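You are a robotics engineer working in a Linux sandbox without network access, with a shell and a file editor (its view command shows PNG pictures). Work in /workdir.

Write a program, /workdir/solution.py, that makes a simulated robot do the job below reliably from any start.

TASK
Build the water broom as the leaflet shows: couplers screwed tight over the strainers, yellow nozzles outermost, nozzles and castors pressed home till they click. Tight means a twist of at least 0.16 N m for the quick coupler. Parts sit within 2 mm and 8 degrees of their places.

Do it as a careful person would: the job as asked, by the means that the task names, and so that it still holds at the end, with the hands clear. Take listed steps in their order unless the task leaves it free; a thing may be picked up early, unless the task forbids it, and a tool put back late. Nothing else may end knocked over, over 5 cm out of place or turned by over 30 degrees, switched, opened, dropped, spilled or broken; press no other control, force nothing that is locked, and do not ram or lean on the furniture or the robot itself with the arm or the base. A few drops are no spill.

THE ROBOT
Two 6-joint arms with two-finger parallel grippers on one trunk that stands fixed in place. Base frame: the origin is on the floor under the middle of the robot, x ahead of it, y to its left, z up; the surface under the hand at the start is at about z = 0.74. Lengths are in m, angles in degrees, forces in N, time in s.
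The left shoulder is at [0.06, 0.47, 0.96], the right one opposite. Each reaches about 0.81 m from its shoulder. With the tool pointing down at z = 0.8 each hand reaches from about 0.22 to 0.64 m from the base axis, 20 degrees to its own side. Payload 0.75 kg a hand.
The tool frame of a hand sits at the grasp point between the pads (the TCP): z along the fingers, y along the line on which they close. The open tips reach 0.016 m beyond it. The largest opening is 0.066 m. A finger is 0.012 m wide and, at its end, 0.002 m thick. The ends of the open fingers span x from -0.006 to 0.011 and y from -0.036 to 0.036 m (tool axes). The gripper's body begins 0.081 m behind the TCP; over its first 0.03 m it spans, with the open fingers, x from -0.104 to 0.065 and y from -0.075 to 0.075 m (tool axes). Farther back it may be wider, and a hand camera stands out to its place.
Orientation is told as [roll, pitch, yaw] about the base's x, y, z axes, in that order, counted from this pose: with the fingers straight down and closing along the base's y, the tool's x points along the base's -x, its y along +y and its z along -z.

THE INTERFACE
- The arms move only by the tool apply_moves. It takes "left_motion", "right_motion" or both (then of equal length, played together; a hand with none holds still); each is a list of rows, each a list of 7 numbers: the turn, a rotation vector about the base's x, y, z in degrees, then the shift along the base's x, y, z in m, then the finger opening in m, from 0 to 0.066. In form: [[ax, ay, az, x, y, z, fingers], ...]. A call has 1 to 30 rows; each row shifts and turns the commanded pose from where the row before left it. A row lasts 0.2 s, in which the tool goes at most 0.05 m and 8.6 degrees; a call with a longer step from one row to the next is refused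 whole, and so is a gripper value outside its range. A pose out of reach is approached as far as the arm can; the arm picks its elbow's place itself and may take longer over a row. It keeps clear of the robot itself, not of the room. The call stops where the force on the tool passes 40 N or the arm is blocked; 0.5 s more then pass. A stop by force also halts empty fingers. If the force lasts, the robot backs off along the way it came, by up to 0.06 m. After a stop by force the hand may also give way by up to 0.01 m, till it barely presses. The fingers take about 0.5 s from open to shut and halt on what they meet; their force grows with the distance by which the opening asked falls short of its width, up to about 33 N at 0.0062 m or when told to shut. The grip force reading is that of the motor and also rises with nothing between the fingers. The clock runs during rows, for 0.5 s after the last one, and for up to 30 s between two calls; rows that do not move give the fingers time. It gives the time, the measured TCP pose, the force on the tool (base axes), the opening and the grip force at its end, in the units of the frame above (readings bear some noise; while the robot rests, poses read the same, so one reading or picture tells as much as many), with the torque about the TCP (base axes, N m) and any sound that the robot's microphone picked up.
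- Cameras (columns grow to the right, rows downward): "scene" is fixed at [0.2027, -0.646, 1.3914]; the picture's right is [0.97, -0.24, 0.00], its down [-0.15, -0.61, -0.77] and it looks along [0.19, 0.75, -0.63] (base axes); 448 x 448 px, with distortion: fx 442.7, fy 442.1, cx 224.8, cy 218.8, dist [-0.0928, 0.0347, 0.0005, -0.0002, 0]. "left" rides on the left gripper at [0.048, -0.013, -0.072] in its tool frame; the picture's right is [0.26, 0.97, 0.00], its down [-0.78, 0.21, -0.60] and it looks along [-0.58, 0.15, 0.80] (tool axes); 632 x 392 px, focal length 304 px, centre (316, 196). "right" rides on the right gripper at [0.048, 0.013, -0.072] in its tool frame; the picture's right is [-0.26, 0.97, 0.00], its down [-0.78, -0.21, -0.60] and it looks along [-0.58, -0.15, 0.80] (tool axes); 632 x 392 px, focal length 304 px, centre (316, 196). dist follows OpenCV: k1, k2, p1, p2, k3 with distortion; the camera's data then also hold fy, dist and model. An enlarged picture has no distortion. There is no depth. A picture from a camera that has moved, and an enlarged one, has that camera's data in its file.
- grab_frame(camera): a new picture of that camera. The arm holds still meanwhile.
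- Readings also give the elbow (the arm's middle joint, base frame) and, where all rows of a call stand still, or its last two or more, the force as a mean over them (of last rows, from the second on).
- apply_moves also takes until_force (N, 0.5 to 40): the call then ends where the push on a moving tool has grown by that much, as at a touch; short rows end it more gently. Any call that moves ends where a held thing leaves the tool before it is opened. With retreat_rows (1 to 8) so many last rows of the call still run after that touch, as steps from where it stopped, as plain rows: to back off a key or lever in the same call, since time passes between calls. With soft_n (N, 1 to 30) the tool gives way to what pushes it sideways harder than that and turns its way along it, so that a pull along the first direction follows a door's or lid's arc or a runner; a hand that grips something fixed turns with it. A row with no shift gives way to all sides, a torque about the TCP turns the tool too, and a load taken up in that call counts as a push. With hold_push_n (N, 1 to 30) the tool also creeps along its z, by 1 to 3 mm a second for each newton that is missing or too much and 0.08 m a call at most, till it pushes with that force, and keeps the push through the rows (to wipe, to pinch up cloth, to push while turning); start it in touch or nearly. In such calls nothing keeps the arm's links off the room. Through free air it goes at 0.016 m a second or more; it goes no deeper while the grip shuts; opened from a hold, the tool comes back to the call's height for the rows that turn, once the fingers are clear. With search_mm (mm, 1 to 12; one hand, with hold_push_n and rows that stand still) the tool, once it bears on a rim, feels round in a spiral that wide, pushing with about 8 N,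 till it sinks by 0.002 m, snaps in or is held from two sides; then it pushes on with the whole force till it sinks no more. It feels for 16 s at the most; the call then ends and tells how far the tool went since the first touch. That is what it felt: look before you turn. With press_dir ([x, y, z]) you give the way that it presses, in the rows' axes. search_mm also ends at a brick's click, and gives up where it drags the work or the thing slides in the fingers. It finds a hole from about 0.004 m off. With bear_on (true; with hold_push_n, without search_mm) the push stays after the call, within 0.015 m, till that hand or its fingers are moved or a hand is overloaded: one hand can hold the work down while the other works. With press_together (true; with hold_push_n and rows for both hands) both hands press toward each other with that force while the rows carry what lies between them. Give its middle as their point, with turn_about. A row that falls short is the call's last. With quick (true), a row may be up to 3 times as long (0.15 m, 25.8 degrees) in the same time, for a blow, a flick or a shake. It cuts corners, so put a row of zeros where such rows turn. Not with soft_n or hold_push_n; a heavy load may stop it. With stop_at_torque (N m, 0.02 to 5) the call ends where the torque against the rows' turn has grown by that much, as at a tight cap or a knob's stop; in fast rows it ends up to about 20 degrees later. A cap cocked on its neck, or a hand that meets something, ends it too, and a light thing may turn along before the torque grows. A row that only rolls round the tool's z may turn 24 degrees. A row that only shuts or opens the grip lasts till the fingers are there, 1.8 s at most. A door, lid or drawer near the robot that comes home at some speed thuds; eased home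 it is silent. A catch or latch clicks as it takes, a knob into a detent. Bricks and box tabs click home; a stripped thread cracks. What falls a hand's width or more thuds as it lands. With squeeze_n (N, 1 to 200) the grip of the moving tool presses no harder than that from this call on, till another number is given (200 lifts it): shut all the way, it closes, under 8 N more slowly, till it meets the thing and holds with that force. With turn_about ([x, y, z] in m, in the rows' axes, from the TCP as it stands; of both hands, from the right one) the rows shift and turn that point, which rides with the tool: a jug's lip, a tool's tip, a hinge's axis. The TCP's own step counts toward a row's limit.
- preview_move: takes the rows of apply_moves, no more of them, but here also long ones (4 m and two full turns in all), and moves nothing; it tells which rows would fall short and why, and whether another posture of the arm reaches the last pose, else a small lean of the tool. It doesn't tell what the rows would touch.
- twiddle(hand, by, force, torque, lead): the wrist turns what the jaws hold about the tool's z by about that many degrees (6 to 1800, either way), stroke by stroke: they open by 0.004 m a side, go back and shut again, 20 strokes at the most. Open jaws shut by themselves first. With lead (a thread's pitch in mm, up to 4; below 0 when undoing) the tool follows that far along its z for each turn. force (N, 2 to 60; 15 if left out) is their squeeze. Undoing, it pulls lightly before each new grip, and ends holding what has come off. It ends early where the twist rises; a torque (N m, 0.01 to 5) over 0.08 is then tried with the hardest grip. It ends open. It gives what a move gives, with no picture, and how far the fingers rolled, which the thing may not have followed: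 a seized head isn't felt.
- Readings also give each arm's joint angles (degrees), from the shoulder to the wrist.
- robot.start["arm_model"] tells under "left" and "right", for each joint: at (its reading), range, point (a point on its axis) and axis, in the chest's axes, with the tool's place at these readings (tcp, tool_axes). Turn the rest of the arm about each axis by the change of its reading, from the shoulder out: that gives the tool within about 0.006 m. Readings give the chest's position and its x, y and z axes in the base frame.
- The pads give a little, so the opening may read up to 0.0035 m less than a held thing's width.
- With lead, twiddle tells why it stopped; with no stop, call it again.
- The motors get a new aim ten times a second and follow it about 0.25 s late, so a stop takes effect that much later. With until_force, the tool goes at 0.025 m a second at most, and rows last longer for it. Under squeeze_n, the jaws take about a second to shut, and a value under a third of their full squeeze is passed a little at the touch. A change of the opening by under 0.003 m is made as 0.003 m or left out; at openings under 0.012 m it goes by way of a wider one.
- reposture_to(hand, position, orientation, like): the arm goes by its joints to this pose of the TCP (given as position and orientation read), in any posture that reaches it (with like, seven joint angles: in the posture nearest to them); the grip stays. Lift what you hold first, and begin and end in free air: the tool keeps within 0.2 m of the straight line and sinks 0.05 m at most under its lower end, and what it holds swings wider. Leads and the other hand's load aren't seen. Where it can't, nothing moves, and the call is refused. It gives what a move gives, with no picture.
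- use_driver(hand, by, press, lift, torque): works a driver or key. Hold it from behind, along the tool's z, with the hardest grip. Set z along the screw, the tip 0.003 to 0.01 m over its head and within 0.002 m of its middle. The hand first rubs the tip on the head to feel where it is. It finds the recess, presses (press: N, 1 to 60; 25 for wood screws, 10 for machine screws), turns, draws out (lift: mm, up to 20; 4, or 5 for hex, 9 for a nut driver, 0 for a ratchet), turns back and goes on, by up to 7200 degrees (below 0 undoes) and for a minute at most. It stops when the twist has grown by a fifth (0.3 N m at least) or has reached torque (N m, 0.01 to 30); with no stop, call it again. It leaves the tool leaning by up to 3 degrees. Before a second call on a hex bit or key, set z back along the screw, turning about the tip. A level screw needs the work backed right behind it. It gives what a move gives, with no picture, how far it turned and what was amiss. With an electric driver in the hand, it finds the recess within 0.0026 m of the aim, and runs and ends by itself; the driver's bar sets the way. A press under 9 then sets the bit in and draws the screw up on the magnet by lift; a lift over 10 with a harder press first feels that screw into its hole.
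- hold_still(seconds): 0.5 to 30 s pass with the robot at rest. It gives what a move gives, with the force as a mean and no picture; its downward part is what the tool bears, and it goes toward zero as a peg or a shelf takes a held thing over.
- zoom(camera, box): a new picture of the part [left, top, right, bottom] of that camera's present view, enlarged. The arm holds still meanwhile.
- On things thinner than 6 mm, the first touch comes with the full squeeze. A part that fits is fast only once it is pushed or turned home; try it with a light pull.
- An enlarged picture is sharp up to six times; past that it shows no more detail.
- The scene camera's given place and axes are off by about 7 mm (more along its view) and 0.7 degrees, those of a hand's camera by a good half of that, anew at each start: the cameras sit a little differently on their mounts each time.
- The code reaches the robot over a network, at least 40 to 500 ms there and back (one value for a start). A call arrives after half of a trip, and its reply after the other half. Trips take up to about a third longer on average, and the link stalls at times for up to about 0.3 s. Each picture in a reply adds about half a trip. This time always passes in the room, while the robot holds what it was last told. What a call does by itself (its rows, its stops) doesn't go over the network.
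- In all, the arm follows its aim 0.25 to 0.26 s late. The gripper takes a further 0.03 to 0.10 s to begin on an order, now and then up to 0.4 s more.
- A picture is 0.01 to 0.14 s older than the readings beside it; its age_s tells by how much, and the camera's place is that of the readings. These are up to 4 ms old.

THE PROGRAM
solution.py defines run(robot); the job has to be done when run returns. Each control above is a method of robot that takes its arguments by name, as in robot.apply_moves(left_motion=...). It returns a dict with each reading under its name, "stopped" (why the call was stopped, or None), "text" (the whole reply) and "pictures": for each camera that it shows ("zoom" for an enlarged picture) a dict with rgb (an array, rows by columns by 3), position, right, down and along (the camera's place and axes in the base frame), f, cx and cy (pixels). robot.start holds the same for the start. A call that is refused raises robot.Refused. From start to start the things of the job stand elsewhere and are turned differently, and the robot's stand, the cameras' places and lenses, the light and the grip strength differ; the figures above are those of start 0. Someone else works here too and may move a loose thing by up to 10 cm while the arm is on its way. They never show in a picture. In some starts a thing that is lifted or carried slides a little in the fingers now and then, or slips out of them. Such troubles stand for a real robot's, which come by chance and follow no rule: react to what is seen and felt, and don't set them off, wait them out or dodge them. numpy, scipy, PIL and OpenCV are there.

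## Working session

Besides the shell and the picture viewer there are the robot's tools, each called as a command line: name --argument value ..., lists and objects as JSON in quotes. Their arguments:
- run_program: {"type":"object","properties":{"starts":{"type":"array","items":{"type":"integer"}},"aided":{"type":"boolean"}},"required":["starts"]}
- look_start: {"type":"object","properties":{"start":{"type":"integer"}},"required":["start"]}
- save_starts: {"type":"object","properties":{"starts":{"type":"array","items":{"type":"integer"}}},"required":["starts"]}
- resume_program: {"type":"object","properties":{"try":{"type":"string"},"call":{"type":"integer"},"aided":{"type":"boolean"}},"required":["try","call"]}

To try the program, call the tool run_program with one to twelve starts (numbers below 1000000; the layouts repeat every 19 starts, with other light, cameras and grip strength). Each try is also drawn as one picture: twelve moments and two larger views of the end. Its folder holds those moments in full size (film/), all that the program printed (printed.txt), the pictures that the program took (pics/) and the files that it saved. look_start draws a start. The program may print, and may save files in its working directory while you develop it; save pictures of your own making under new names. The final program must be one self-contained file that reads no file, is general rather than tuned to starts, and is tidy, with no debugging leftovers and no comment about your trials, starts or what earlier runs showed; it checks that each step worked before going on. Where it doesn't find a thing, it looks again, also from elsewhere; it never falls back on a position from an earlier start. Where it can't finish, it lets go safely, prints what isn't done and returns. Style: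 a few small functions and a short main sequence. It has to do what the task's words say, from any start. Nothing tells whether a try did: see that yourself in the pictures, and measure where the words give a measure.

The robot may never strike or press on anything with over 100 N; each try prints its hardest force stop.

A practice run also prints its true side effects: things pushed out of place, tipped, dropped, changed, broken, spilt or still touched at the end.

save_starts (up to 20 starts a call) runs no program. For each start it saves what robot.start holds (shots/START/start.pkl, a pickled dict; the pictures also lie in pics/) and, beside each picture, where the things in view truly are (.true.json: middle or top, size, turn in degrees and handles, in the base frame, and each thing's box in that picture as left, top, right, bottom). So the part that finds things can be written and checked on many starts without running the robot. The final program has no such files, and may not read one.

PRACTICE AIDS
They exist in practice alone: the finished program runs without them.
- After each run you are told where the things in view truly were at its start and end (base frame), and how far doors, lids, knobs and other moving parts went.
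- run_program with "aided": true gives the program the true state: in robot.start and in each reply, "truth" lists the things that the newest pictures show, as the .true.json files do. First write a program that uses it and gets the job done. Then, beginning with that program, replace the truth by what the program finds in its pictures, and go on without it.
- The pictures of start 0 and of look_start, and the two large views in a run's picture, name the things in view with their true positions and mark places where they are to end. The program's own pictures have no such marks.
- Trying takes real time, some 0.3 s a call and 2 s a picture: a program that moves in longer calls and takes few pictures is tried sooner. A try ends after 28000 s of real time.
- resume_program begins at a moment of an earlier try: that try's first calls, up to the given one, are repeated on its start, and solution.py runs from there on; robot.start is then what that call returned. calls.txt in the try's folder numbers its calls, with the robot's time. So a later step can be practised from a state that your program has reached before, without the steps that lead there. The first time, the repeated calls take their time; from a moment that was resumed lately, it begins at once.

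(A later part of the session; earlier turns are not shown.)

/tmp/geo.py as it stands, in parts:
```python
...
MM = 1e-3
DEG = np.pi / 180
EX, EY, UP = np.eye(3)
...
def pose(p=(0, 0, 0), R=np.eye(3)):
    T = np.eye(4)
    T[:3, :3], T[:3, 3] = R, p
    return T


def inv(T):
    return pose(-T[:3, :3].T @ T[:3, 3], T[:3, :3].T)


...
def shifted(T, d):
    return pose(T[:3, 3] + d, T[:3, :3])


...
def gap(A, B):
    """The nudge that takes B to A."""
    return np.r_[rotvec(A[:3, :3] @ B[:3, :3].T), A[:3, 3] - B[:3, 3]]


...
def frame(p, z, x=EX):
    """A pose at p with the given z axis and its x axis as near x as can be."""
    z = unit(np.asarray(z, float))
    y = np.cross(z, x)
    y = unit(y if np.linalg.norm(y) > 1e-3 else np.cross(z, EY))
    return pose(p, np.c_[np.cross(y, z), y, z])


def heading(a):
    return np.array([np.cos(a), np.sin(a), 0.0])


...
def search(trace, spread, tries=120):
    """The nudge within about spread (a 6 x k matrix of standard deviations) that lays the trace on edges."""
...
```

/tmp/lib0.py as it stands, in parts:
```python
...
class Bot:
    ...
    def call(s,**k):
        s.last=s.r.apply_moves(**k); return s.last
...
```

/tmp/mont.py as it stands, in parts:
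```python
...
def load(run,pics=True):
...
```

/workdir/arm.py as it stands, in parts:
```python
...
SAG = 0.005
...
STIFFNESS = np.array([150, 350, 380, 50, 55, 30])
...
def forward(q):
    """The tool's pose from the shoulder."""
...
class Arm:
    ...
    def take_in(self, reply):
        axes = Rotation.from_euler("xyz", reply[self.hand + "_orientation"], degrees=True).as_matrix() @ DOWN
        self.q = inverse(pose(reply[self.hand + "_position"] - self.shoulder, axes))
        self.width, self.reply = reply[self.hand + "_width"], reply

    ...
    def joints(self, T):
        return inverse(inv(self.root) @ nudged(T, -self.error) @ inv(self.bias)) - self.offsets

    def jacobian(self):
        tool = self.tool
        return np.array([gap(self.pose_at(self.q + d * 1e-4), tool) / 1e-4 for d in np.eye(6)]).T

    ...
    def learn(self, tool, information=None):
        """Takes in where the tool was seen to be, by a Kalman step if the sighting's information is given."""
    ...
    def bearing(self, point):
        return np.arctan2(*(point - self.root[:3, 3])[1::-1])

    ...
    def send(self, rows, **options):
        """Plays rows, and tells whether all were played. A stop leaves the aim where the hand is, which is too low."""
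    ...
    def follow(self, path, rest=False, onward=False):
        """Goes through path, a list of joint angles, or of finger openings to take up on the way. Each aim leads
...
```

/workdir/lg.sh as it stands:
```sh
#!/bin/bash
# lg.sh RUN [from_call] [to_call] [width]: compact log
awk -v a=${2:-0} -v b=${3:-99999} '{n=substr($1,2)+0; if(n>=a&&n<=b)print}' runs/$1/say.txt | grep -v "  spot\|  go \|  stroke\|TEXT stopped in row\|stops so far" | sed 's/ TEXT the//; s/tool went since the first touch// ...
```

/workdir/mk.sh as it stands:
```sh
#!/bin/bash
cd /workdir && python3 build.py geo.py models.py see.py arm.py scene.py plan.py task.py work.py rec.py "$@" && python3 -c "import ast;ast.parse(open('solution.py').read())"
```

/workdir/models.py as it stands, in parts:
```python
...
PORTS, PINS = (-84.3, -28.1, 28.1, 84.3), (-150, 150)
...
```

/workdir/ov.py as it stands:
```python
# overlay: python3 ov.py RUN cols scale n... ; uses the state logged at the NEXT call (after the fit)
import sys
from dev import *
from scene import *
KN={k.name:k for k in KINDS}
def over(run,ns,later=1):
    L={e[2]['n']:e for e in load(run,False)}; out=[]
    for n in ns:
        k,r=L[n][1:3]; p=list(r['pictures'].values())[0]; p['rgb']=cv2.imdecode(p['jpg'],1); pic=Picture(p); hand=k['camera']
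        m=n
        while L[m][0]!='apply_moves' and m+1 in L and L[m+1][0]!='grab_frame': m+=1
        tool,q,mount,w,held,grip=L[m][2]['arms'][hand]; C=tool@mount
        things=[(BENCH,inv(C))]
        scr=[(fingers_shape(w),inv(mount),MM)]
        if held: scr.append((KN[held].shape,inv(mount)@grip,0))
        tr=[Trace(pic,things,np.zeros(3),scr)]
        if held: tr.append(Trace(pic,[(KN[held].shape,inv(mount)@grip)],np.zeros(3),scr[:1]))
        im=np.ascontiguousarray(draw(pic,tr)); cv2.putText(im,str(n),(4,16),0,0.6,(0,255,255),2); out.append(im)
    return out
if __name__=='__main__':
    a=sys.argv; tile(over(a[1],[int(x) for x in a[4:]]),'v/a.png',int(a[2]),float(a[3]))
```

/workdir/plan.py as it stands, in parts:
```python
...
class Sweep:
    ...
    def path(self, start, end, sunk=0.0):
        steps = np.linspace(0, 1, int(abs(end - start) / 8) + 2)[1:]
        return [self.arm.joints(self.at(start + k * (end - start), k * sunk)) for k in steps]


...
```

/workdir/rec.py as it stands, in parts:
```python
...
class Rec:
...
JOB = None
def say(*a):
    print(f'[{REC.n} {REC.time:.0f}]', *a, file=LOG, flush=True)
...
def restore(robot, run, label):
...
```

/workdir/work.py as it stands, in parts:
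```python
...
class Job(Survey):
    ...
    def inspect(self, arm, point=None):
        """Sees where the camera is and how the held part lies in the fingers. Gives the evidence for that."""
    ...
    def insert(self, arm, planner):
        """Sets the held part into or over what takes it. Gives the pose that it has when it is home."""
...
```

View /workdir/v/a.png

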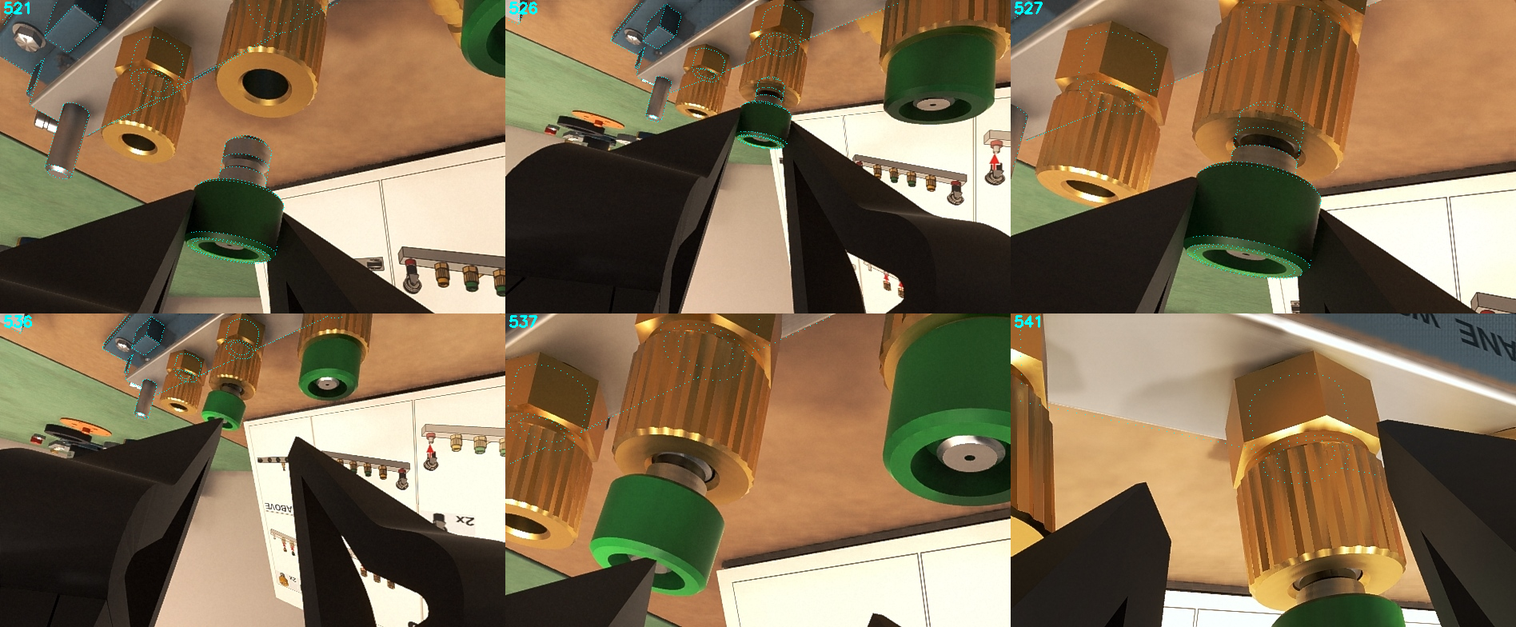

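```bash
cd /workdir && cat > t28.py <<'E'
import re,glob,sys
import numpy as np
np.set_printoptions(linewidth=200,suppress=True,precision=1)
num=lambda s:np.array([float(x) for x in s.split()])
for run in sorted(sum([glob.glob(f'runs/{a}_start*') for a in sys.argv[1:]],[])):
    cur=[];mv=None
    for l in open(run+'/say.txt'):
        m=re.search(r'\] move (\w+) .* (left|right) tilt (-?\d+)',l)
        if m: mv=m.groups()
        m=re.search(r'\] checkpoint (\d+)',l)
        if m: ck=m.group(1)
        m=re.search(r'go (left|right) \[(.*?)\] miss .* q \[(.*?)\]',l)
        if m: q=num(m.group(3))
        m=re.search(r'\[(\d+) .*push (\d+) \[(.*?)\] \[(.*?)\] (.*)',l)
        if m: cur.append((int(m.group(2)),num(m.group(3)),num(m.group(4)),m.group(5),m.group(1)))
        elif cur and 'TEXT' not in l:
            r=np.array([np.cos(np.radians(q[0])),np.sin(np.radians(q[0])),0]); t=np.array([-r[1],r[0],0])
            print(run[9:].replace('start',''),cur[0][4],mv[0][:3],mv[1][0],mv[2],'|'.join(f'{f}: F{F@r:.0f},{F@t:.0f},{F[2]:.0f} d{d[3:]@r:.1f},{d[3:]@t:.1f},{d[5]:.1f}' for f,F,d,h,n in cur if f in(8,21) or f==cur[-1][0] ),cur[-1][3][:4]); cur=[]
E
python3 t28.py 033
```

```text
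57 521 gre r 62 8: F1,-2,8 d-1.0,0.7,4.7|21: F3,-2,15 d-1.6,0.6,2.7|39: F9,-3,26 d-2.2,0.6,-0.2 snap
57 566 gre r 46 8: F1,-0,8 d-0.5,0.3,5.2|21: F8,-1,14 d-1.6,0.9,3.3|27: F9,-1,17 d-2.6,1.7,-0.3 snap
57 594 yel r 62 8: F-5,1,10 d-0.4,-0.0,4.5|21: F7,0,13 d-2.2,0.9,0.6|39: F10,-0,23 d-2.8,1.1,-0.8 None
57 608 yel r 62 8: F-4,-0,7 d-1.3,3.5,0.9|21: F1,-1,1 d-13.7,11.1,-41.1 snap
57 649 yel r 62 8: F-7,-0,12 d-0.5,0.2,3.9|21: F6,0,16 d-1.2,0.2,-0.1 snap
57 740 cas r 57 8: F-4,1,10 d-0.4,0.9,1.3|21: F3,-1,16 d-0.8,0.9,0.3 snap
57 767 cas l 62 8: F2,1,8 d-0.2,0.2,0.7|21: F3,2,16 d-0.1,0.5,0.8|27: F6,2,21 d-0.2,0.4,-0.4 snap
58 524 yel l 46 8: F-1,0,5 d-1.6,-0.4,5.7|21: F4,0,15 d-2.0,-0.1,4.3|39: F10,1,21 d-6.0,-2.3,-3.3 None
58 550 yel l 40 8: F-3,-1,7 d-0.9,-0.8,6.1|21: F6,0,15 d-2.8,-0.4,4.3|39: F14,1,22 d-7.3,-0.4,-1.9 None
58 565 yel l 40 8: F-7,0,10 d-1.8,0.2,-0.1 snap
58 588 gre r 62 8: F1,-0,8 d0.2,-0.1,4.4|21: F6,-1,13 d-1.2,-0.0,-0.8 snap
58 632 gre l 52 8: F-2,-1,12 d-0.3,-0.2,4.6|21: F5,1,14 d-0.8,0.2,0.5 snap
58 706 yel l 46 8: F-4,0,8 d-0.8,-0.2,4.7|21: F5,-0,15 d-1.0,-0.1,0.8 snap
58 804 cas r 52 8: F-2,-0,7 d0.2,0.3,0.4|21: F7,-1,15 d-0.3,0.3,0.1|27: F10,-0,16 d-0.8,0.6,-0.7 snap
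58 849 cas l 52 8: F5,1,4 d-0.8,-0.7,0.2|21: F6,3,14 d-1.5,-0.7,0.0|33: F11,3,21 d-1.5,-0.2,-1.1 snap
60 530 gre l 52 8: F-7,-0,10 d-0.3,-0.3,4.5|21: F6,1,12 d-0.9,-0.6,-0.6 snap
60 574 gre l 52 8: F-5,-1,7 d-0.7,-0.6,4.3|21: F12,-1,12 d-1.0,-0.3,2.8|27: F16,-2,15 d-2.6,-0.2,-0.7 snap
60 619 yel r 62 8: F-5,1,11 d-0.3,-0.6,4.5|21: F6,-0,12 d-2.0,-0.1,-0.5 snap
60 662 yel l 52 8: F-6,-1,9 d-0.0,-0.5,4.9|21: F9,0,14 d-1.6,-0.8,3.7|39: F15,0,24 d-4.3,-1.8,1.8 None
60 679 yel l 52 8: F-3,-0,8 d-0.7,-0.2,2.2|15: F4,-1,14 d-2.9,1.0,-0.3 snap
60 756 cas r 52 8: F-0,1,8 d-0.2,0.1,1.1|21: F1,1,17 d-0.4,-0.3,-0.1 snap
60 802 cas l 62 8: F1,-1,6 d-0.6,-0.4,1.4|21: F4,3,17 d-0.5,0.1,0.0 snap
61 484 gre r 57 8: F-9,1,10 d-0.4,0.0,4.5|21: F4,0,14 d-0.7,0.3,-0.3 snap
61 528 gre l 46 8: F10,0,9 d0.1,0.4,5.0|21: F12,-1,14 d-2.5,0.7,4.0|39: F-10,1,3 d-14.7,7.7,-6.8 None
62 491 yel l 52 8: F-2,-0,10 d0.4,0.3,4.7|21: F4,1,13 d-0.8,0.2,0.5 snap
62 535 gre l 57 8: F-6,-1,12 d0.3,0.1,4.3|15: F4,2,11 d-0.6,-0.1,1.0 snap
62 579 gre l 62 8: F-0,-0,9 d-0.3,-0.2,4.9|21: F7,-4,16 d-1.8,-0.0,-0.0 snap
62 604 yel l 52 8: F0,0,10 d-0.2,-0.1,4.0|21: F4,2,14 d-0.9,-0.3,0.7|27: F6,3,16 d-1.4,-0.8,-1.2 snap
62 680 cas r 57 8: F-2,-2,5 d-0.8,1.0,1.5|21: F4,-2,16 d-0.9,1.1,0.7|27: F7,-1,18 d-0.9,1.0,-0.1 snap
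62 726 cas l 46 8: F1,2,6 d-0.4,-0.1,0.6|21: F4,4,15 d-1.0,-0.2,0.5|27: F3,2,20 d-1.1,0.3,-0.4 snap
63 543 gre l 52 8: F-2,1,10 d-0.6,-0.2,4.6|21: F3,-1,15 d-1.9,0.1,3.0|39: F14,-2,20 d-3.5,1.1,-0.9 None
63 558 gre l 52 8: F-3,0,8 d-1.2,0.5,0.7|15: F-3,0,13 d-2.7,0.5,-1.2 snap
63 586 yel r 62 8: F-0,-0,8 d-0.2,-0.1,4.4|21: F6,-1,14 d-1.1,0.3,-0.8 snap
63 632 gre l 46 8: F2,-0,9 d-0.7,-0.4,5.2|21: F4,-1,16 d-2.4,0.4,3.0|39: F11,-1,20 d-4.7,0.4,-1.2 snap
63 675 yel l 52 8: F-7,1,10 d-1.0,-0.5,4.7|21: F6,-2,14 d-1.4,-0.4,-0.3 snap
63 745 cas r 52 8: F4,1,6 d-0.8,0.4,0.8|21: F8,-2,13 d-1.0,0.5,0.5|27: F15,-1,13 d-1.2,0.5,-0.4 snap
63 804 cas l 57 8: F6,0,5 d-0.5,-0.5,1.0|21: F6,2,14 d-0.2,-0.4,0.4|27: F8,3,17 d-0.5,-0.6,-0.7 snap
67 521 gre r 46 8: F1,0,6 d-0.9,-1.1,4.6|21: F8,1,14 d-1.4,-1.7,3.8|39: F11,1,23 d-5.3,-2.8,-1.1 None
67 536 gre r 46 8: F-1,-0,11 d1.2,-0.1,4.1|21: F5,0,17 d-0.6,0.1,2.6|39: F13,1,27 d-2.8,1.0,1.5 None
67 551 gre r 46 8: F-8,0,10 d-2.8,-0.5,0.8|15: F0,-0,16 d-3.3,-0.3,-1.2 snap
67 595 yel r 46 8: F3,1,8 d-0.4,-0.7,4.4|21: F4,1,14 d-1.3,-1.5,3.2|39: F16,1,19 d-2.6,-1.4,-0.3 None
67 641 gre r 52 8: F6,-1,7 d0.6,-0.7,3.9|21: F12,-1,14 d-2.1,-0.6,3.1|39: F16,-1,22 d-7.1,-1.7,-4.1 None
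67 654 gre r 52 8: F-5,0,9 d0.3,-4.4,3.4|21: F9,-1,16 d-1.0,-9.0,2.3|39: F18,-1,28 d-3.1,-8.7,1.5 None
67 666 gre r 52 8: F-4,0,10 d-0.9,-0.5,2.8|21: F4,-1,20 d-2.1,-0.9,2.1|39: F10,-0,29 d-3.8,-0.4,1.1 None
67 679 gre r 52 8: F-5,1,8 d-2.9,-1.3,1.7|21: F5,-1,17 d-4.4,-1.6,0.4|39: F13,0,28 d-6.0,-1.0,-0.6 snap
67 723 yel l 52 8: F4,2,8 d-0.5,-0.7,5.4|21: F3,3,14 d-1.3,-1.3,-0.4 snap
67 855 cas r 52 8: F1,-1,7 d-0.2,0.1,0.4|21: F5,-2,14 d-0.4,0.0,-0.0|27: F7,-2,18 d-0.4,-0.2,-0.9 snap
67 935 cas l 52 8: F1,1,10 d-0.9,-1.1,0.3|21: F2,2,14 d-0.9,-1.1,-0.1|27: F2,3,17 d-1.2,-1.5,-1.2 snap
69 579 gre l 52 8: F-2,-0,7 d-0.7,-0.0,4.3|21: F7,0,14 d-1.4,-0.6,2.6|27: F13,0,12 d-2.1,-1.2,-0.9 snap
69 605 yel l 57 8: F-5,1,9 d-0.8,-0.8,4.2|21: F4,0,15 d-1.9,-1.2,2.2|33: F9,0,18 d-2.7,-1.9,-1.1 snap
69 652 gre l 62 8: F-3,0,11 d0.2,-0.5,3.4|21: F7,2,14 d-0.3,-0.3,-0.6 snap
69 692 yel l 33 8: F-0,-0,10 d0.2,-0.5,3.9|21: F5,1,15 d-0.8,-0.7,3.1|27: F11,2,15 d-2.2,-1.7,-0.6 snap
69 768 cas r 46 8: F3,-1,6 d0.4,0.1,0.1|21: F5,-2,11 d-0.1,0.3,-0.5|33: F11,-3,20 d-0.7,1.1,-1.8 snap
69 799 cas l 52 8: F2,0,7 d0.1,-0.7,-0.6|21: F2,1,15 d-0.5,-0.7,-0.8|27: F8,2,18 d-0.5,-0.8,-1.6 snap
71 499 gre r 62 8: F2,0,6 d0.1,-0.6,3.8|21: F6,-3,14 d-1.1,-0.2,-1.2 snap
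71 544 gre r 62 8: F3,1,6 d-0.2,-0.7,4.5|21: F7,2,15 d-1.3,-0.9,0.1 snap
71 570 yel r 52 8: F0,1,6 d-1.8,-0.5,5.6|21: F7,-1,16 d-3.1,-1.1,3.0|39: F22,-1,23 d-7.2,-1.3,-3.6 None
71 584 yel r 52 8: F4,-0,10 d-1.3,0.6,1.1|21: F8,0,15 d-5.7,2.9,-0.4 snap
71 631 yel r 62 8: F-1,-0,8 d-0.2,-0.3,4.2|21: F6,-3,15 d-1.6,0.4,-0.7 snap
71 720 cas r 52 8: F4,-1,7 d-0.2,-0.1,-0.0|21: F6,-3,14 d-0.6,-0.2,-0.3|27: F10,-3,14 d-0.7,-0.0,-1.5 snap
71 746 cas l 57 8: F-4,-1,9 d-0.4,-0.2,0.5|21: F3,1,15 d-0.5,-0.5,-0.1|27: F4,2,18 d-0.6,-0.7,-1.0 snap
72 557 gre r 46 8: F-3,-1,6 d-1.4,-0.6,5.2|21: F7,-1,15 d-3.1,-0.6,3.7|39: F1,-0,4 d-40.1,-2.4,-64.9 None
73 511 gre r 52 8: F-3,-1,9 d-2.6,0.1,5.3|21: F5,0,15 d-3.4,-0.6,3.9|39: F9,0,23 d-7.2,-1.7,-2.6 None
```

```bash
cd /workdir && cat > exp_base.py <<'E'
import sys
sys.path.insert(0,'/workdir')
def state(robot,cases):
    """Rebuilds the job at a logged call."""
    global REC, LOG, JOB
    t=robot.start['time']; run,n,label=min(cases,key=lambda c:abs(c[3]-t))[:3]
    LOG=open('say.txt','w'); REC=Rec(robot); JOB=job=restore(REC,run,label)
    f=open(f'/workdir/runs/{run}/log.pk','rb')
    while True:
        name,k,r,dt=pickle.load(f)
        if name=='apply_moves': last=r
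        if r['n']==n+1: break
        if name=='apply_moves': prev=r
    REC.n=n
    for a in job.arms:
        tool,q,mount,w,held,grip=r['arms'][a.hand]
        a.take_in(prev); a.q=q; a.aim=q; a.width=w; a.learn(tool); a.held=None; a.parked=not held
        if held:
            arm=a; a.grip=grip; a.opening=0.0
            a.held=[p for p in job.parts if p.kind.name==held and not p.seated][0]
            a.lag=a.joints(shifted(a.tool,-UP*SAG))-a.q
    return job,arm
CASES=[('033_start61',527,9,1200),('033_start72',556,8,1330),('033_start67',520,8,1100),('033_start71',569,10,1250)]
E
for s in 61:527 72:556 67:520 71:569 73:510 58:523; do r=033_start${s%:*}; n=${s#*:}; echo $r $(grep "^\[$n " runs/$r/say.txt | tail -1 | cut -c1-90) $(awk -v n=$n '/checkpoint/{k=substr($1,2)+0; if(k<=n)c=$4} END{print "ck",c}' runs/$r/say.txt); done; grep -n "^ *52[678]\b" runs/033_start61/calls.txt | cut -c1-150
```

```text
033_start61 [527 1200] foot [ 0.5 -0.1 -6.9] lean 0.0 [-0.3 0.7 -0.4] ck 9
033_start72 [556 1330] foot [ 1. -0.4 -6.4] lean 4.2 [-1.3 -1.4 0.6] ck 8
033_start67 [520 1207] foot [ 1. 0.3 -7.9] lean 2.4 [-1.1 -1.8 0.6] ck 8
033_start71 [569 1297] foot [ 0.6 0. -6.2] lean 1.7 [0.6 0. 0. ] ck 10
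033_start73 [510 1330] foot [ 0.7 -0.5 -7.9] lean 3.2 [-0.4 -0.9 2.9] ck 8
033_start58 [523 1193] foot [ 3.4 -0.7 -7.4] lean 2.7 [-0.6 0.9 1.3] ck 8
526:526 1200.5 s grab_frame
527:527 1201.1 s zoom
528:528 1202.6 s apply_moves
```

```bash
cd /workdir && sed -i "s/^CASES=.*/CASES=[('033_start61',527,9,1201),('033_start72',556,8,1331),('033_start67',520,8,1208),('033_start71',569,10,1298),('033_start58',523,8,1194)]/" exp_base.py && cat > e11.py <<'E'
def bear2(self, T, point, F):
    load = np.r_[np.cross(point - T[:3, 3], F), F]
    aim = self.joints(T) + self.jacobian().T @ load / STIFFNESS
    return self.follow([(self.aim + aim) / 2, aim, aim], onward=True)
def run(robot):
    job,arm=state(robot,CASES); part=arm.held
    P=arm.tool@arm.grip; y=min(PORTS,key=lambda y:abs(y*MM-P[1,3])); seat=pose((0,y*MM,part.kind.home))
    P=frame(np.r_[P[:2,3],seat[2,3]],UP,P[:3,0]); T=P@inv(arm.grip); out=heading(arm.bearing(P[:3,3])); side=np.cross(UP,out)
    B=np.array([out,side,UP]); q0=arm.q.copy(); T0=arm.tool; err=arm.error; g0=arm.grip
    for f,r in [(8,0),(15,0),(21,0),(21,5),(21,10),(21,15),(21,-5),(21,-10),(27,5),(27,10),(27,15)]:
        bear2(arm,T,P[:3,3],-UP*f+out*r); F=np.array(arm.reply[arm.hand+'_force']); heard=arm.reply.get('heard'); d=gap(arm.tool,T0)
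        keep=(arm.offsets,arm.root,arm.bias,arm.doubt,arm.error,arm.grip)
        job.inspect(arm,seat[:3,3]+UP*0.009); N=arm.tool@arm.grip; e=gap(arm.tool,T0)
        print(f,r,'F',B@F,'read',B@d[3:]*1e3,round(side@d[:3]/DEG,1),'true',B@e[3:]*1e3,round(side@e[:3]/DEG,1),'foot',B@(N-seat)[:3,3]*1e3,'lean',(B@N[:3,2])[:2]/DEG,'dq',(arm.q-q0)/DEG,heard)
        arm.offsets,arm.root,arm.bias,arm.doubt,arm.error,_=keep
        if heard: break
    bear2(arm,T,P[:3,3],0*UP)
E
./mk.sh exp_base.py e11.py
```

```text
(no output)
```

resume_program --try "033_start61" --call 527

```text
start 61: the program ran to its end; ended at 1227 s after 34 calls; force stops 0; side effects: wb nozzle is still touched; picture: runs/034_start61/film.png
truly, at the start (base frame, m): jet strainer middle [0.301, -0.059, 0.75], turned 33.0 degrees; jet strainer middle [0.501, 0.019, 0.75], turned -61.0 degrees; jet strainer middle [0.475, 0.236, 0.75], turned 33.0 degrees; jet strainer middle [0.492, -0.268, 0.75], turned -134.0 degrees; height spacer middle [0.497, 0.097, 0.747], turned 172.0 degrees; height spacer middle [0.337, -0.187, 0.747], turned -93.0 degrees; quick coupler middle [0.339, -0.236, 0.753], turned -176.0 degrees; quick coupler middle [0.351, 0.214, 0.753], turned -10.0 degrees; quick coupler middle [0.301, -0.15, 0.753], turned -68.0 degrees; quick coupler middle [0.486, 0.148, 0.753], turned 171.0 degrees; yellow nozzle middle [0.351, 0.114, 0.75], turned 21.0 degrees; green nozzle middle [0.345, 0.067, 0.75], turned -62.0 degrees; green nozzle middle [0.349, 0.016, 0.75], turned 127.0 degrees; yellow nozzle middle [0.565, -0.225, 0.75], turned -162.0 degrees; swivel castor middle [0.436, -0.003, 0.752], turned -57.0 degrees; swivel castor middle [0.391, -0.137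, 0.769], turned 68.0 degrees
truly, at the end (base frame, m): height spacer middle [0.497, 0.097, 0.747], turned 172.0 degrees; height spacer middle [0.337, -0.187, 0.747], turned -93.0 degrees; quick coupler middle [0.551, -0.033, 0.792], turned -161.0 degrees; quick coupler middle [0.551, -0.089, 0.792], turned -164.0 degrees; quick coupler middle [0.55, 0.023, 0.792], turned -109.0 degrees; quick coupler middle [0.55, 0.079, 0.792], turned 169.0 degrees; yellow nozzle middle [0.351, 0.114, 0.75], turned 21.0 degrees; green nozzle middle [0.55, -0.033, 0.814], turned 113.0 degrees; green nozzle middle [0.55, 0.023, 0.81], turned -153.0 degrees; yellow nozzle middle [0.565, -0.225, 0.75], turned -162.0 degrees; swivel castor middle [0.436, -0.003, 0.752], turned -57.0 degrees; swivel castor middle [0.391, -0.137, 0.769], turned 68.0 degrees; spray bar middle [0.572, -0.005, 0.777], turned -90.0 degrees; broom leaflet middle [0.799, 0.018, 0.873], turned -91.0 degrees; scrap dish middle [0.385, 0.38, 0.752], turned -90.0 degrees
8 0 F [ 6.1 -1.1  6.6] read [-0.3  0.4 -1. ] -0.1 true [-0.1  0.  -1.1] -0.0 foot [0.2 0.3 5.1] lean [-0.1  0.1] dq [ 0.   0.   0.2 -0.5 -0.2  0.5] None
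15 0 F [10.7  0.5 10. ] read [-1.3  0.6 -1.9] 0.1 true [-0.9  0.1 -1.7] 0.2 foot [0.4 0.3 4.6] lean [-2.5  0.3] dq [ 0.1 -0.   0.4 -0.4 -0.1  0.8] None
21 0 F [10.2 -0.5 12.9] read [-2.6  0.8 -2.3] 0.5 true [-2.1  0.3 -2.2] 0.8 foot [0.5 0.2 4.3] lean [-5.6  0.9] dq [ 0.1 -0.2  0.4  0.1  0.4  0.7] None
21 5 F [3.8 0.2 8.8] read [-2.6  1.2 -2.3] 0.5 true [-2.2  0.4 -2.3] 0.6 foot [0.6 0.2 4.3] lean [-6.   1.3] dq [ 0.1 -0.1  0.3 -0.3  0.5  0.6] None
21 10 F [-0.7 -0.9  9.5] read [-2.5  1.3 -2.5] 0.5 true [-2.1  0.4 -2.3] 0.5 foot [0.5 0.2 4.3] lean [-5.9  1.1] dq [ 0.1 -0.1  0.4 -0.1  0.3  0.6] None
21 15 F [-4.4 -0.4  6.6] read [-2.   1.5 -2.5] 0.2 true [-2.1  0.2 -2.2] 0.1 foot [0.4 0.2 4.4] lean [-5.5  0.8] dq [ 0.  -0.1  0.5  0.2 -0.2  0.4] None
21 -5 F [18.2  0.8 13.4] read [-3.8  1.3 -2.5] 0.9 true [-2.3  0.7 -2.6] 1.5 foot [0.8 0.2 4. ] lean [-6.3  1.8] dq [ 0.2 -0.2  0.6 -0.2  0.7  0.5] None
21 -10 F [16.8 -0.6 14.9] read [-4.7  0.8 -2.7] 1.1 true [-2.7  0.9 -2.8] 2.2 foot [0.8 0.  4. ] lean [-7.2  2.4] dq [ 0.1 -0.3  0.6  0.   1.   0.2] None
27 5 F [ 1.5  1.  17.4] read [-3.7  1.7 -3.4] 0.9 true [-3.   0.6 -3.1] 1.1 foot [0.9 0.1 3.9] lean [-7.4  1.8] dq [ 0.2 -0.2  0.6 -0.2  0.6  0.7] None
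27 10 F [ 1.6 -0.   9.4] read [-3.5  1.8 -3.4] 0.8 true [-3.   0.5 -3.2] 0.8 foot [0.9 0.1 3.9] lean [-7.3  1.6] dq [ 0.2 -0.2  0.6 -0.3  0.5  0.8] None
27 15 F [-7.5 -0.8 11.9] read [-3.1  1.8 -3.4] 0.6 true [-2.7  0.5 -3.2] 0.6 foot [0.8 0.1 4. ] lean [-6.4  1.7] dq [ 0.2 -0.1  0.5 -0.4  0.4  0.9] None
```

```bash
cd /workdir && cat > e11.py <<'E'
LEAD=np.array([0,3.5,0,0,0,0])
def torques(self):
    return -self.jacobian().T @ np.r_[self.reply[self.hand+'_torque'], self.reply[self.hand+'_force']]
def bear2(self, point, force):
    load = np.r_[np.cross(point - self.tool[:3, 3], -UP), -UP] * force
    step = (self.jacobian().T @ load + LEAD*(force>0) - torques(self)) / STIFFNESS
    old = self.aim + self.lag
    d = gap(forward(old + step), forward(old)); self.aim, self.lag = old + step, 0*self.lag
    row=[*(d[:3]/DEG/2).tolist(),*(d[3:]/2).tolist(),self.opening]; z=[0.0]*6+[self.opening]
    return self.send([row,row,z,z])
def run(robot):
    job,arm=state(robot,CASES); part=arm.held
    P=arm.tool@arm.grip; y=min(PORTS,key=lambda y:abs(y*MM-P[1,3])); seat=pose((0,y*MM,part.kind.home))
    out=heading(arm.bearing(P[:3,3])); side=np.cross(UP,out)
    B=np.array([out,side,UP]); q0=arm.q.copy(); T0=arm.tool
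    print('q',q0/DEG,'tau',torques(arm),'lean',(B@P[:3,2])[:2]/DEG)
    for f in (3,6,9,12,14,16,18,20,22):
        bear2(arm,P[:3,3],f); F=np.array(arm.reply[arm.hand+'_force']); heard=arm.reply.get('heard'); d=gap(arm.tool,T0); tau=torques(arm)
        keep=(arm.offsets,arm.root,arm.bias,arm.doubt,arm.error,arm.grip)
        job.inspect(arm,seat[:3,3]+UP*0.009); N=arm.tool@arm.grip; e=gap(arm.tool,T0)
        print(f,'F',B@F,'tau',tau[[1,2,4]],'read',B@d[3:]*1e3,'true',B@e[3:]*1e3,'foot',round((N-seat)[2,3]*1e3,1),'lean',(B@N[:3,2])[:2]/DEG,'dq',((arm.q-q0)/DEG)[[1,2,4]],heard)
        arm.offsets,arm.root,arm.bias,arm.doubt,arm.error,_=keep
        if heard: break
    bear2(arm,P[:3,3],0)
E
./mk.sh exp_base.py e11.py
```

```text
(no output)
```

resume_program --try "033_start61" --call 527

```text
start 61: the program ran to its end; ended at 1214 s after 16 calls; force stops 0; side effects: wb nozzle is still touched; picture: runs/035_start61/film.png
truly, at the start (base frame, m): jet strainer middle [0.301, -0.059, 0.75], turned 33.0 degrees; jet strainer middle [0.501, 0.019, 0.75], turned -61.0 degrees; jet strainer middle [0.475, 0.236, 0.75], turned 33.0 degrees; jet strainer middle [0.492, -0.268, 0.75], turned -134.0 degrees; height spacer middle [0.497, 0.097, 0.747], turned 172.0 degrees; height spacer middle [0.337, -0.187, 0.747], turned -93.0 degrees; quick coupler middle [0.339, -0.236, 0.753], turned -176.0 degrees; quick coupler middle [0.351, 0.214, 0.753], turned -10.0 degrees; quick coupler middle [0.301, -0.15, 0.753], turned -68.0 degrees; quick coupler middle [0.486, 0.148, 0.753], turned 171.0 degrees; yellow nozzle middle [0.351, 0.114, 0.75], turned 21.0 degrees; green nozzle middle [0.345, 0.067, 0.75], turned -62.0 degrees; green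 nozzle middle [0.349, 0.016, 0.75], turned 127.0 degrees; yellow nozzle middle [0.565, -0.225, 0.75], turned -162.0 degrees; swivel castor middle [0.436, -0.003, 0.752], turned -57.0 degrees; swivel castor middle [0.391, -0.137, 0.769], turned 68.0 degrees
truly, at the end (base frame, m): height spacer middle [0.497, 0.097, 0.747], turned 172.0 degrees; height spacer middle [0.337, -0.187, 0.747], turned -93.0 degrees; quick coupler middle [0.55, -0.033, 0.792], turned -161.0 degrees; quick coupler middle [0.55, -0.089, 0.792], turned -164.0 degrees; quick coupler middle [0.55, 0.023, 0.792], turned -109.0 degrees; quick coupler middle [0.55, 0.079, 0.792], turned 169.0 degrees; yellow nozzle middle [0.351, 0.114, 0.75], turned 21.0 degrees; green nozzle middle [0.55, -0.033, 0.81], turned 113.0 degrees; green nozzle middle [0.55, 0.023, 0.81], turned -153.0 degrees; yellow nozzle middle [0.565, -0.225, 0.75], turned -162.0 degrees; swivel castor middle [0.436, -0.003, 0.752], turned -57.0 degrees; swivel castor middle [0.391, -0.137, 0.769], turned 68.0 degrees; spray bar middle [0.572, -0.005, 0.777], turned -90.0 degrees; broom leaflet middle [0.799, 0.018, 0.873], turned -91.0 degrees; scrap dish middle [0.385, 0.38, 0.752], turned -90.0 degrees
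q [-44.2  64.9  47.3 -17.6  23.3  21.4] tau [-0.2 -0.2 -0.2 -0.1  0.  -0. ] lean [0. 0.]
3 F [-1.  -0.6  4.4] tau [3.  1.6 0.4] read [ 0.2  0.5 -0.2] true [-0.  -0.2 -0.1] foot 6.0 lean [-0.  -0.4] dq [ 0.1 -0.1  0. ] None
6 F [ 3.8 -0.4  7.8] tau [6.2 4.5 1.8] read [ 0.   0.4 -1. ] true [-0.1 -0.  -1. ] foot 5.1 lean [-0.  0.] dq [ 0.1  0.2 -0.3] None
9 F [-5.6  0.5 10.7] tau [6.6 2.9 0.5] read [ 0.1  0.5 -1.3] true [-0.1 -0.1 -1.1] foot 5.0 lean [-0.1 -0.1] dq [ 0.1  0.1 -0.3] None
12 F [ 2.   0.2 14.2] tau [10.1  6.4  2.1] read [ 0.1  0.4 -2.2] true [ 0.  0. -2.] foot 4.1 lean [0.  0.1] dq [ 0.3 -0.2 -0. ] None
14 F [ 1.8  0.3 15.4] tau [11.   6.9  2.2] read [-0.   0.5 -6.1] true [-0.   0.1 -6. ] foot 0.1 lean [-0. -0.] dq [ 0.6 -0.  -0.6] snap
```

```bash
cd /workdir && ./lg.sh 033_start73 505 670 150 | grep -v "aligned\|push" | head -48; python3 ov.py 033_start73 3 0.8 519 520 542 543 583 584
```

```text
[508 1330] right : [-0.0003, -0.0008, -0.006]
[510 1330] inhand 0.91 [0.5 -2.3 -0.6 -1. -0.3 0.5] w 19.4 bench True 0.77 761 1 [-0.2 0.6 -0.4 -1. -1.7 1.2]
[510 1330] foot [0.7 -0.5 -7.9] lean 3.2 [-0.4 -0.9 2.9]
[520 1345] look green nozzle 0.29 [1.2 -1.8 0. 0.7 1.6 3.7] at [-5.5 12.6 49.8] [-0. 0.2 10.] bench True 0.77 786 1 [0.3 0.5 -0.3 0.2 -1. -0.]
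[520 1345] anew 0.48 [72.4 -157.9 2.7 5.4 12.8 14.8]
[520 1345] MISHAP the green nozzle is not on its seat
[539 1397] move green nozzle [7.7 -245.9 10.6] [0.5 -0.9 -0.] right tilt -110 direct False merit 2.16
[543 1408] look green nozzle 0.03 [-0.1 -0.1 0.1 0.1 0.1 0.4] at [1.4 -234.5 11.2] [4.9 -8.7 -0.1] bench True 0.76 260 1 [0.2 0. -0.2 -1.8 -0.1 -2.]
[543 1408] anew 0.04 [22. 9. -47.6 21.6 19.4 8.4]
[543 1408] MISHAP the green nozzle is no longer where it was
[562 1452] move green nozzle [-54.8 -235.3 10.5] [0.6 0.8 0.] right tilt 90 direct False merit 2.2
[566 1466] look green nozzle 0.99 [-1.4 1.1 -0.3 -0.2 0.9 -1.4] at [-63.1 -244.6 8.7] [6.2 7.8 -0.1] bench True 0.79 450 1 [-0.5 -0.6 -0.2 -0.1 1.1 -1
[570 1475] settled [-0.3 0.6 0.1 -1.7 -0.6 0.1] [0.9 1.6 -1.3]
[571 1478] width 19.5 want 21.0
[574 1479] inhand 0.99 [0. 0.1 0. 1.2 0.2 -0.] w 19.5 bench True 0.74 429 1 [0.1 -0.2 -0.2 -0.2 -0.2 -0.]
[574 1479] put down green nozzle [-235. 79.5 10.5] [-0. -1. 0.] 2.12
[577 1488] inhand 0.94 [0. 0. 0. -0.1 -0. 0.1] w 19.5 bench False 0.91 91 1 [0.1 -0. -0.1 -0.3 -0.7 0.5]
[579 1493] down [-0. -0.3 -0.1 2.2 -1.2 0.1] [4. 6.5 1.4]
[580 1496] move green nozzle [-232.9 65.3 10.6] [-0. -1. 0.] right tilt 46 direct True merit 2.3
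[583 1502] look green nozzle 0.98 [-0.3 0. 0.1 -0.2 0.6 -0.3] at [-233.1 78.9 10.3] [-0. -10. 0.1] bench True 0.92 132 1 [-0.1 -0.2 -0.1 0.5 -0. 0.4]
[585 1508] settled [-1.2 -0.4 1.1 -0.4 -0.5 -0.5] [0. -0.6 -0.2]
[586 1510] width 19.5 want 21.0
[589 1512] inhand 0.98 [-0.3 -0.6 0.3 -0. 0.3 -0.5] w 19.5 bench True 0.91 126 1 [0. -0.1 -0.1 -0.3 -0.4 0.2]
[592 1520] inhand 0.89 [0. -0.5 -0. 0.1 0. -0.2] w 19.5 bench True 0.7 591 12 [0.3 -1. 0.4 -0.7 -0.5 -1.1]
[592 1520] foot [1.3 -1.5 16.2] lean 1.9 [0.4 -0.1 0.6]
[595 1528] TEXT heard: snap
[598 1548] right : [0.0016, -0.0029, 0.0]
[601 1549] inhand 0.85 [-0.4 -2.5 0.3 -1.5 0.2 -0.3] w 19.5 bench True 0.7 638 1 [-0.3 -0.1 -0.2 -0.9 -0.5 1.4]
[601 1549] foot [3.8 0.9 12.] lean 1.2 [1.2 0.4 -0.1]
[607 1576] right : [-0.0008, -0.0017, 0.0006]
[610 1578] inhand 0.88 [-0. -0.2 0. -0.1 0. -0.3] w 19.5 bench True 0.69 629 12 [-0.2 -0.1 -0. -0.8 -0.2 0.8]
[610 1578] foot [1.6 1.3 11.3] lean 1.1 [-0.5 0.5 0.4]
[616 1606] right : [-0.003, -0.0002, 0.0006]
[619 1607] inhand 0.89 [-0. -0.1 0. -0.2 0. 0.1] w 19.5 bench True 0.68 660 12 [-0.3 0. -0.3 -0.9 -0.8 1.4]
[619 1607] foot [-0.8 2.1 11.7] lean 0.8 [1.9 1.9 -0.6]
[625 1635] right : [-0.0008, -0.0012, 0.0005]
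[628 1636] inhand 0.92 [-0.3 -0.7 0.2 -0.5 0.1 -0.1] w 19.5 bench True 0.69 653 12 [-0.1 -0.1 -0.2 -0.9 -0. 0.9]
[628 1636] foot [2.1 3.4 11.5] lean 1.0 [2.2 1.3 0.]
[634 1665] right : [-0.0024, 0.0001, 0.0006]
[637 1666] inhand 0.9 [0. -0.1 -0. -0.2 -0. -0.2] w 19.5 bench True 0.7 670 12 [-0.3 -0.2 -0.2 -0.7 -1. 1.5]
[637 1666] foot [0.6 3. 11.7] lean 0.5 [1.8 2.6 0.6]
[643 1694] right : [-0.001, -0.0011, 0.0006]
[646 1696] inhand 0.89 [-0.2 -0. 0.2 -0.2 0.1 -0.4] w 19.5 bench True 0.69 681 12 [-0.2 -0.4 -0.1 -1.5 -0.5 1.2]
[646 1696] foot [1.2 2.4 12.5] lean 0.8 [1.4 1.9 0.5]
[652 1724] right : [0.0004, -0.0002, 0.0006]
[655 1726] inhand 0.92 [0.1 1.2 -0.1 -0. -0.1 -0.6] w 19.4 bench True 0.66 690 12 [-0.1 0.1 -0.2 -0.3 -0.3 0.5]
[655 1726] foot [5.4 4.2 11.6] lean 2.2 [0.4 1.3 -0.3]
[661 1754] right : [0.0005, -0.0002, 0.0007]Traceback (most recent call last):
  File "/workdir/ov.py", line 21, in <module>
    a=sys.argv; tile(over(a[1],[int(x) for x in a[4:]]),'v/a.png',int(a[2]),float(a[3]))
                     ~~~~^^^^^^^^^^^^^^^^^^^^^^^^^^^^^^
  File "/workdir/ov.py", line 9, in over
    k,r=L[n][1:3]; p=list(r['pictures'].values())[0]; p['rgb']=cv2.imdecode(p['jpg'],1); pic=Picture(p); hand=k['camera']
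                     ~~~~~~~~~~~~~~~~~~~~~~~~~~~~^^^
IndexError: list index out of range
```

```bash
cd /workdir && ./lg.sh 033_start75 335 470 150 | grep -v "aligned\|push" | head -75
```

```text
[335 819] settled [-0.4 0.8 0.9 0.5 -0.8 0.3] [2.4 1.2 0.1]
[336 821] width 24.6 want 25.7
[339 822] inhand 0.92 [-1.2 -0.5 0. 0.4 0.3 -0.3] w 24.6 bench False 0.8 107 1 [-0.1 -0.1 0. 0.2 0.4 -0.]
[339 822] put down coupler [-226. 155.6 14.] [-0.5 -0.9 0.] 2.06
[343 833] inhand 0.89 [0.4 -0.3 0.1 -0.7 -0.4 2.2] w 24.6 bench True 0.95 144 1 [0.2 0.7 -0. 0.2 0.1 1.9]
[346 838] down [0.4 0.2 0.3 -3.2 3.8 5.] [-1.6 -5. -0.5]
[347 841] move coupler [-238. 144. 19.] [-0.5 -0.9 -0.] left tilt 57 direct True merit 3.12
[352 856] look coupler 0.89 [-2.3 1.1 -0.7 3.2 5.9 -6.9] at [-226. 165.3 12.2] [-5.1 -8.6 0.4] bench True 0.88 151 1 [-0.1 0.3 0.1 0.9 0.9 1.]
[352 856] MISHAP the coupler lies otherwise than it was seen
[352 856] move coupler [-234.9 150. 12.9] [-0.5 -0.9 0.] left tilt 52 direct True merit 2.71
[355 860] look coupler 0.89 [0. -0.2 -0. -0.4 0.3 0.6] at [-226.4 165.5 12.7] [-5.1 -8.6 0.4] bench True 0.87 169 1 [-0. 0.2 0.1 -0.2 0.6 1.3]
[357 865] settled [0.5 -0.2 0.4 0.3 -0.5 0.5] [1. -1.4 -1.3]
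[358 867] width 24.6 want 25.7
[361 869] inhand 0.91 [0.1 -0.4 0.3 0.5 -0.2 -0.3] w 24.6 bench True 0.81 165 1 [0.1 0. -0.1 -0.5 0.3 0.7]
[364 876] inhand 0.96 [0.1 0. -0. 0. 0. 0.2] w 24.6 bench True 0.77 346 1 [-0.1 -0.3 -0.2 0.1 1.2 -0.8]
[364 876] foot [0.5 2.9 13.1] lean 1.6 [-1.3 1.6 -1.3]
[367 894] left : [0.0051, 0.001, -0.0058]
[369 894] inhand 0.76 [0. 3.9 0. -0.4 0.1 -1.3] w 24.6 bench True 0.76 437 1 [0. -0.2 -0.1 -0.1 0.3 0.]
[369 894] foot [6.1 -0.3 -13.4] lean 3.5 [-1.5 0.2 1.7]
[372 898] look coupler 0.92 [0.4 8.1 -1.7 -5.1 0.2 -0.9] at [1.1 84.2 39.6] [2. -0.1 9.8] bench True 0.7 647 12 [-0.2 -0. -0.2 -0. 0.1 -0.6]
[372 898] MISHAP the coupler does not sit right
[372 898] move coupler [4.7 84. 57.] [0.2 -0. 1.] left tilt 40 direct True merit 3.27
[375 904] look coupler 1.04 [-0.1 1.4 0.1 -0.9 0.8 -0.4] at [0.2 84.9 39.3] [2.3 -0.1 9.7] bench True 0.68 694 12 [-0.5 -0.4 -0.3 -0.4 1.1 -1.3]
[379 913] settled [0.2 0.7 -0.4 -1.5 1.1 -1.4] [-1.3 1.1 0.5]
[380 915] width 24.3 want 25.7
[381 918] MISHAP the coupler slipped out of the fingers
[404 974] move coupler [13.2 76.3 35.2] [-0.1 0.1 1.] left tilt 25 direct True merit 1.74
[407 988] look coupler 0.36 [-4.3 3.9 37.8 3. 0.1 2.9] at [17.9 74.8 20.5] [-1. 1. 9.9] bench True 0.64 650 12 [-0.2 -0.4 -0.3 -0.2 -0.9 -0.7]
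[407 988] anew 0.98 [4.3 6.5 21.8 -13.8 9.2 19.5]
[407 988] MISHAP the coupler lies otherwise than it was seen
[407 988] move coupler [1.2 83.8 54.9] [-0. -0. 1.] left tilt 25 direct True merit 3.39
[410 996] look coupler 1.06 [-0.4 0. -0. -0.3 0.7 -0.5] at [0.9 84.5 36.6] [-0. 0.1 10.] bench True 0.7 898 12 [-0.5 -0.4 -0.4 -0.4 0.6 -0.9]
[411 1001] settled [-0.1 -0.1 0.2 0.2 0.4 0.2] [-3.6 3.6 -0.3]
[412 1003] width 24.3 want 25.7
[415 1005] inhand 1.05 [2.2 -6.9 5.8 -3.1 -0.2 2.9] w 24.3 bench True 0.71 653 5 [0.2 4.8 0. 5.5 -0.9 -1.3]
[418 1010] inhand 0.87 [-2.8 5.9 2.2 2.2 1.8 6.6] w 24.3 bench False 0.38 524 12 [-0.7 -0.9 0.3 -2.6 1.9 -3.]
[418 1010] foot [-1. -0.9 13.4] lean 7.3 [5.2 -5.3 -8.3]
[424 1032] left : [-0.0099, -0.0042, 0.0011]
[427 1033] inhand 1.1 [-1.4 3. -0.1 1.2 0.9 2.6] w 24.3 bench False 0.53 538 12 [-1.2 -1.6 0. -2.2 2.5 -4.2]
[427 1033] foot [-7.5 0.4 -2.1] lean 3.5 [-0.5 -0.5 -1.9]
[434 1052] left : [-0.0015, 0.0041, 0.0063]
[434 1052] MISHAP the coupler slipped out of the fingers
[459 1120] move coupler [-140.3 -176.5 31.6] [0.6 0.8 0.] right tilt -110 direct False merit 2.31
[463 1141] look coupler 1.03 [-0.1 -0.7 -0.2 1.7 0.5 -1.7] at [-149.5 -190. 29.3] [6.2 7.9 0.4] bench True 0.86 259 1 [-0.1 -0. -0.1 0.6 1. 0.9]
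[466 1148] settled [-0.4 -0.3 0.2 1.1 -0.3 -0.1] [-1.7 0.2 0.1]
[467 1150] width 24.6 want 25.7
[470 1151] inhand 0.83 [-1.6 -1.5 -0.4 -1.4 0.1 -0.2] w 24.6 bench True 0.92 226 1 [0.3 -0. -0.1 -0.2 -0.6 -0.1]
[470 1151] put down coupler [-215. 62. 14.] [0. 1. 0.] 2.48
```

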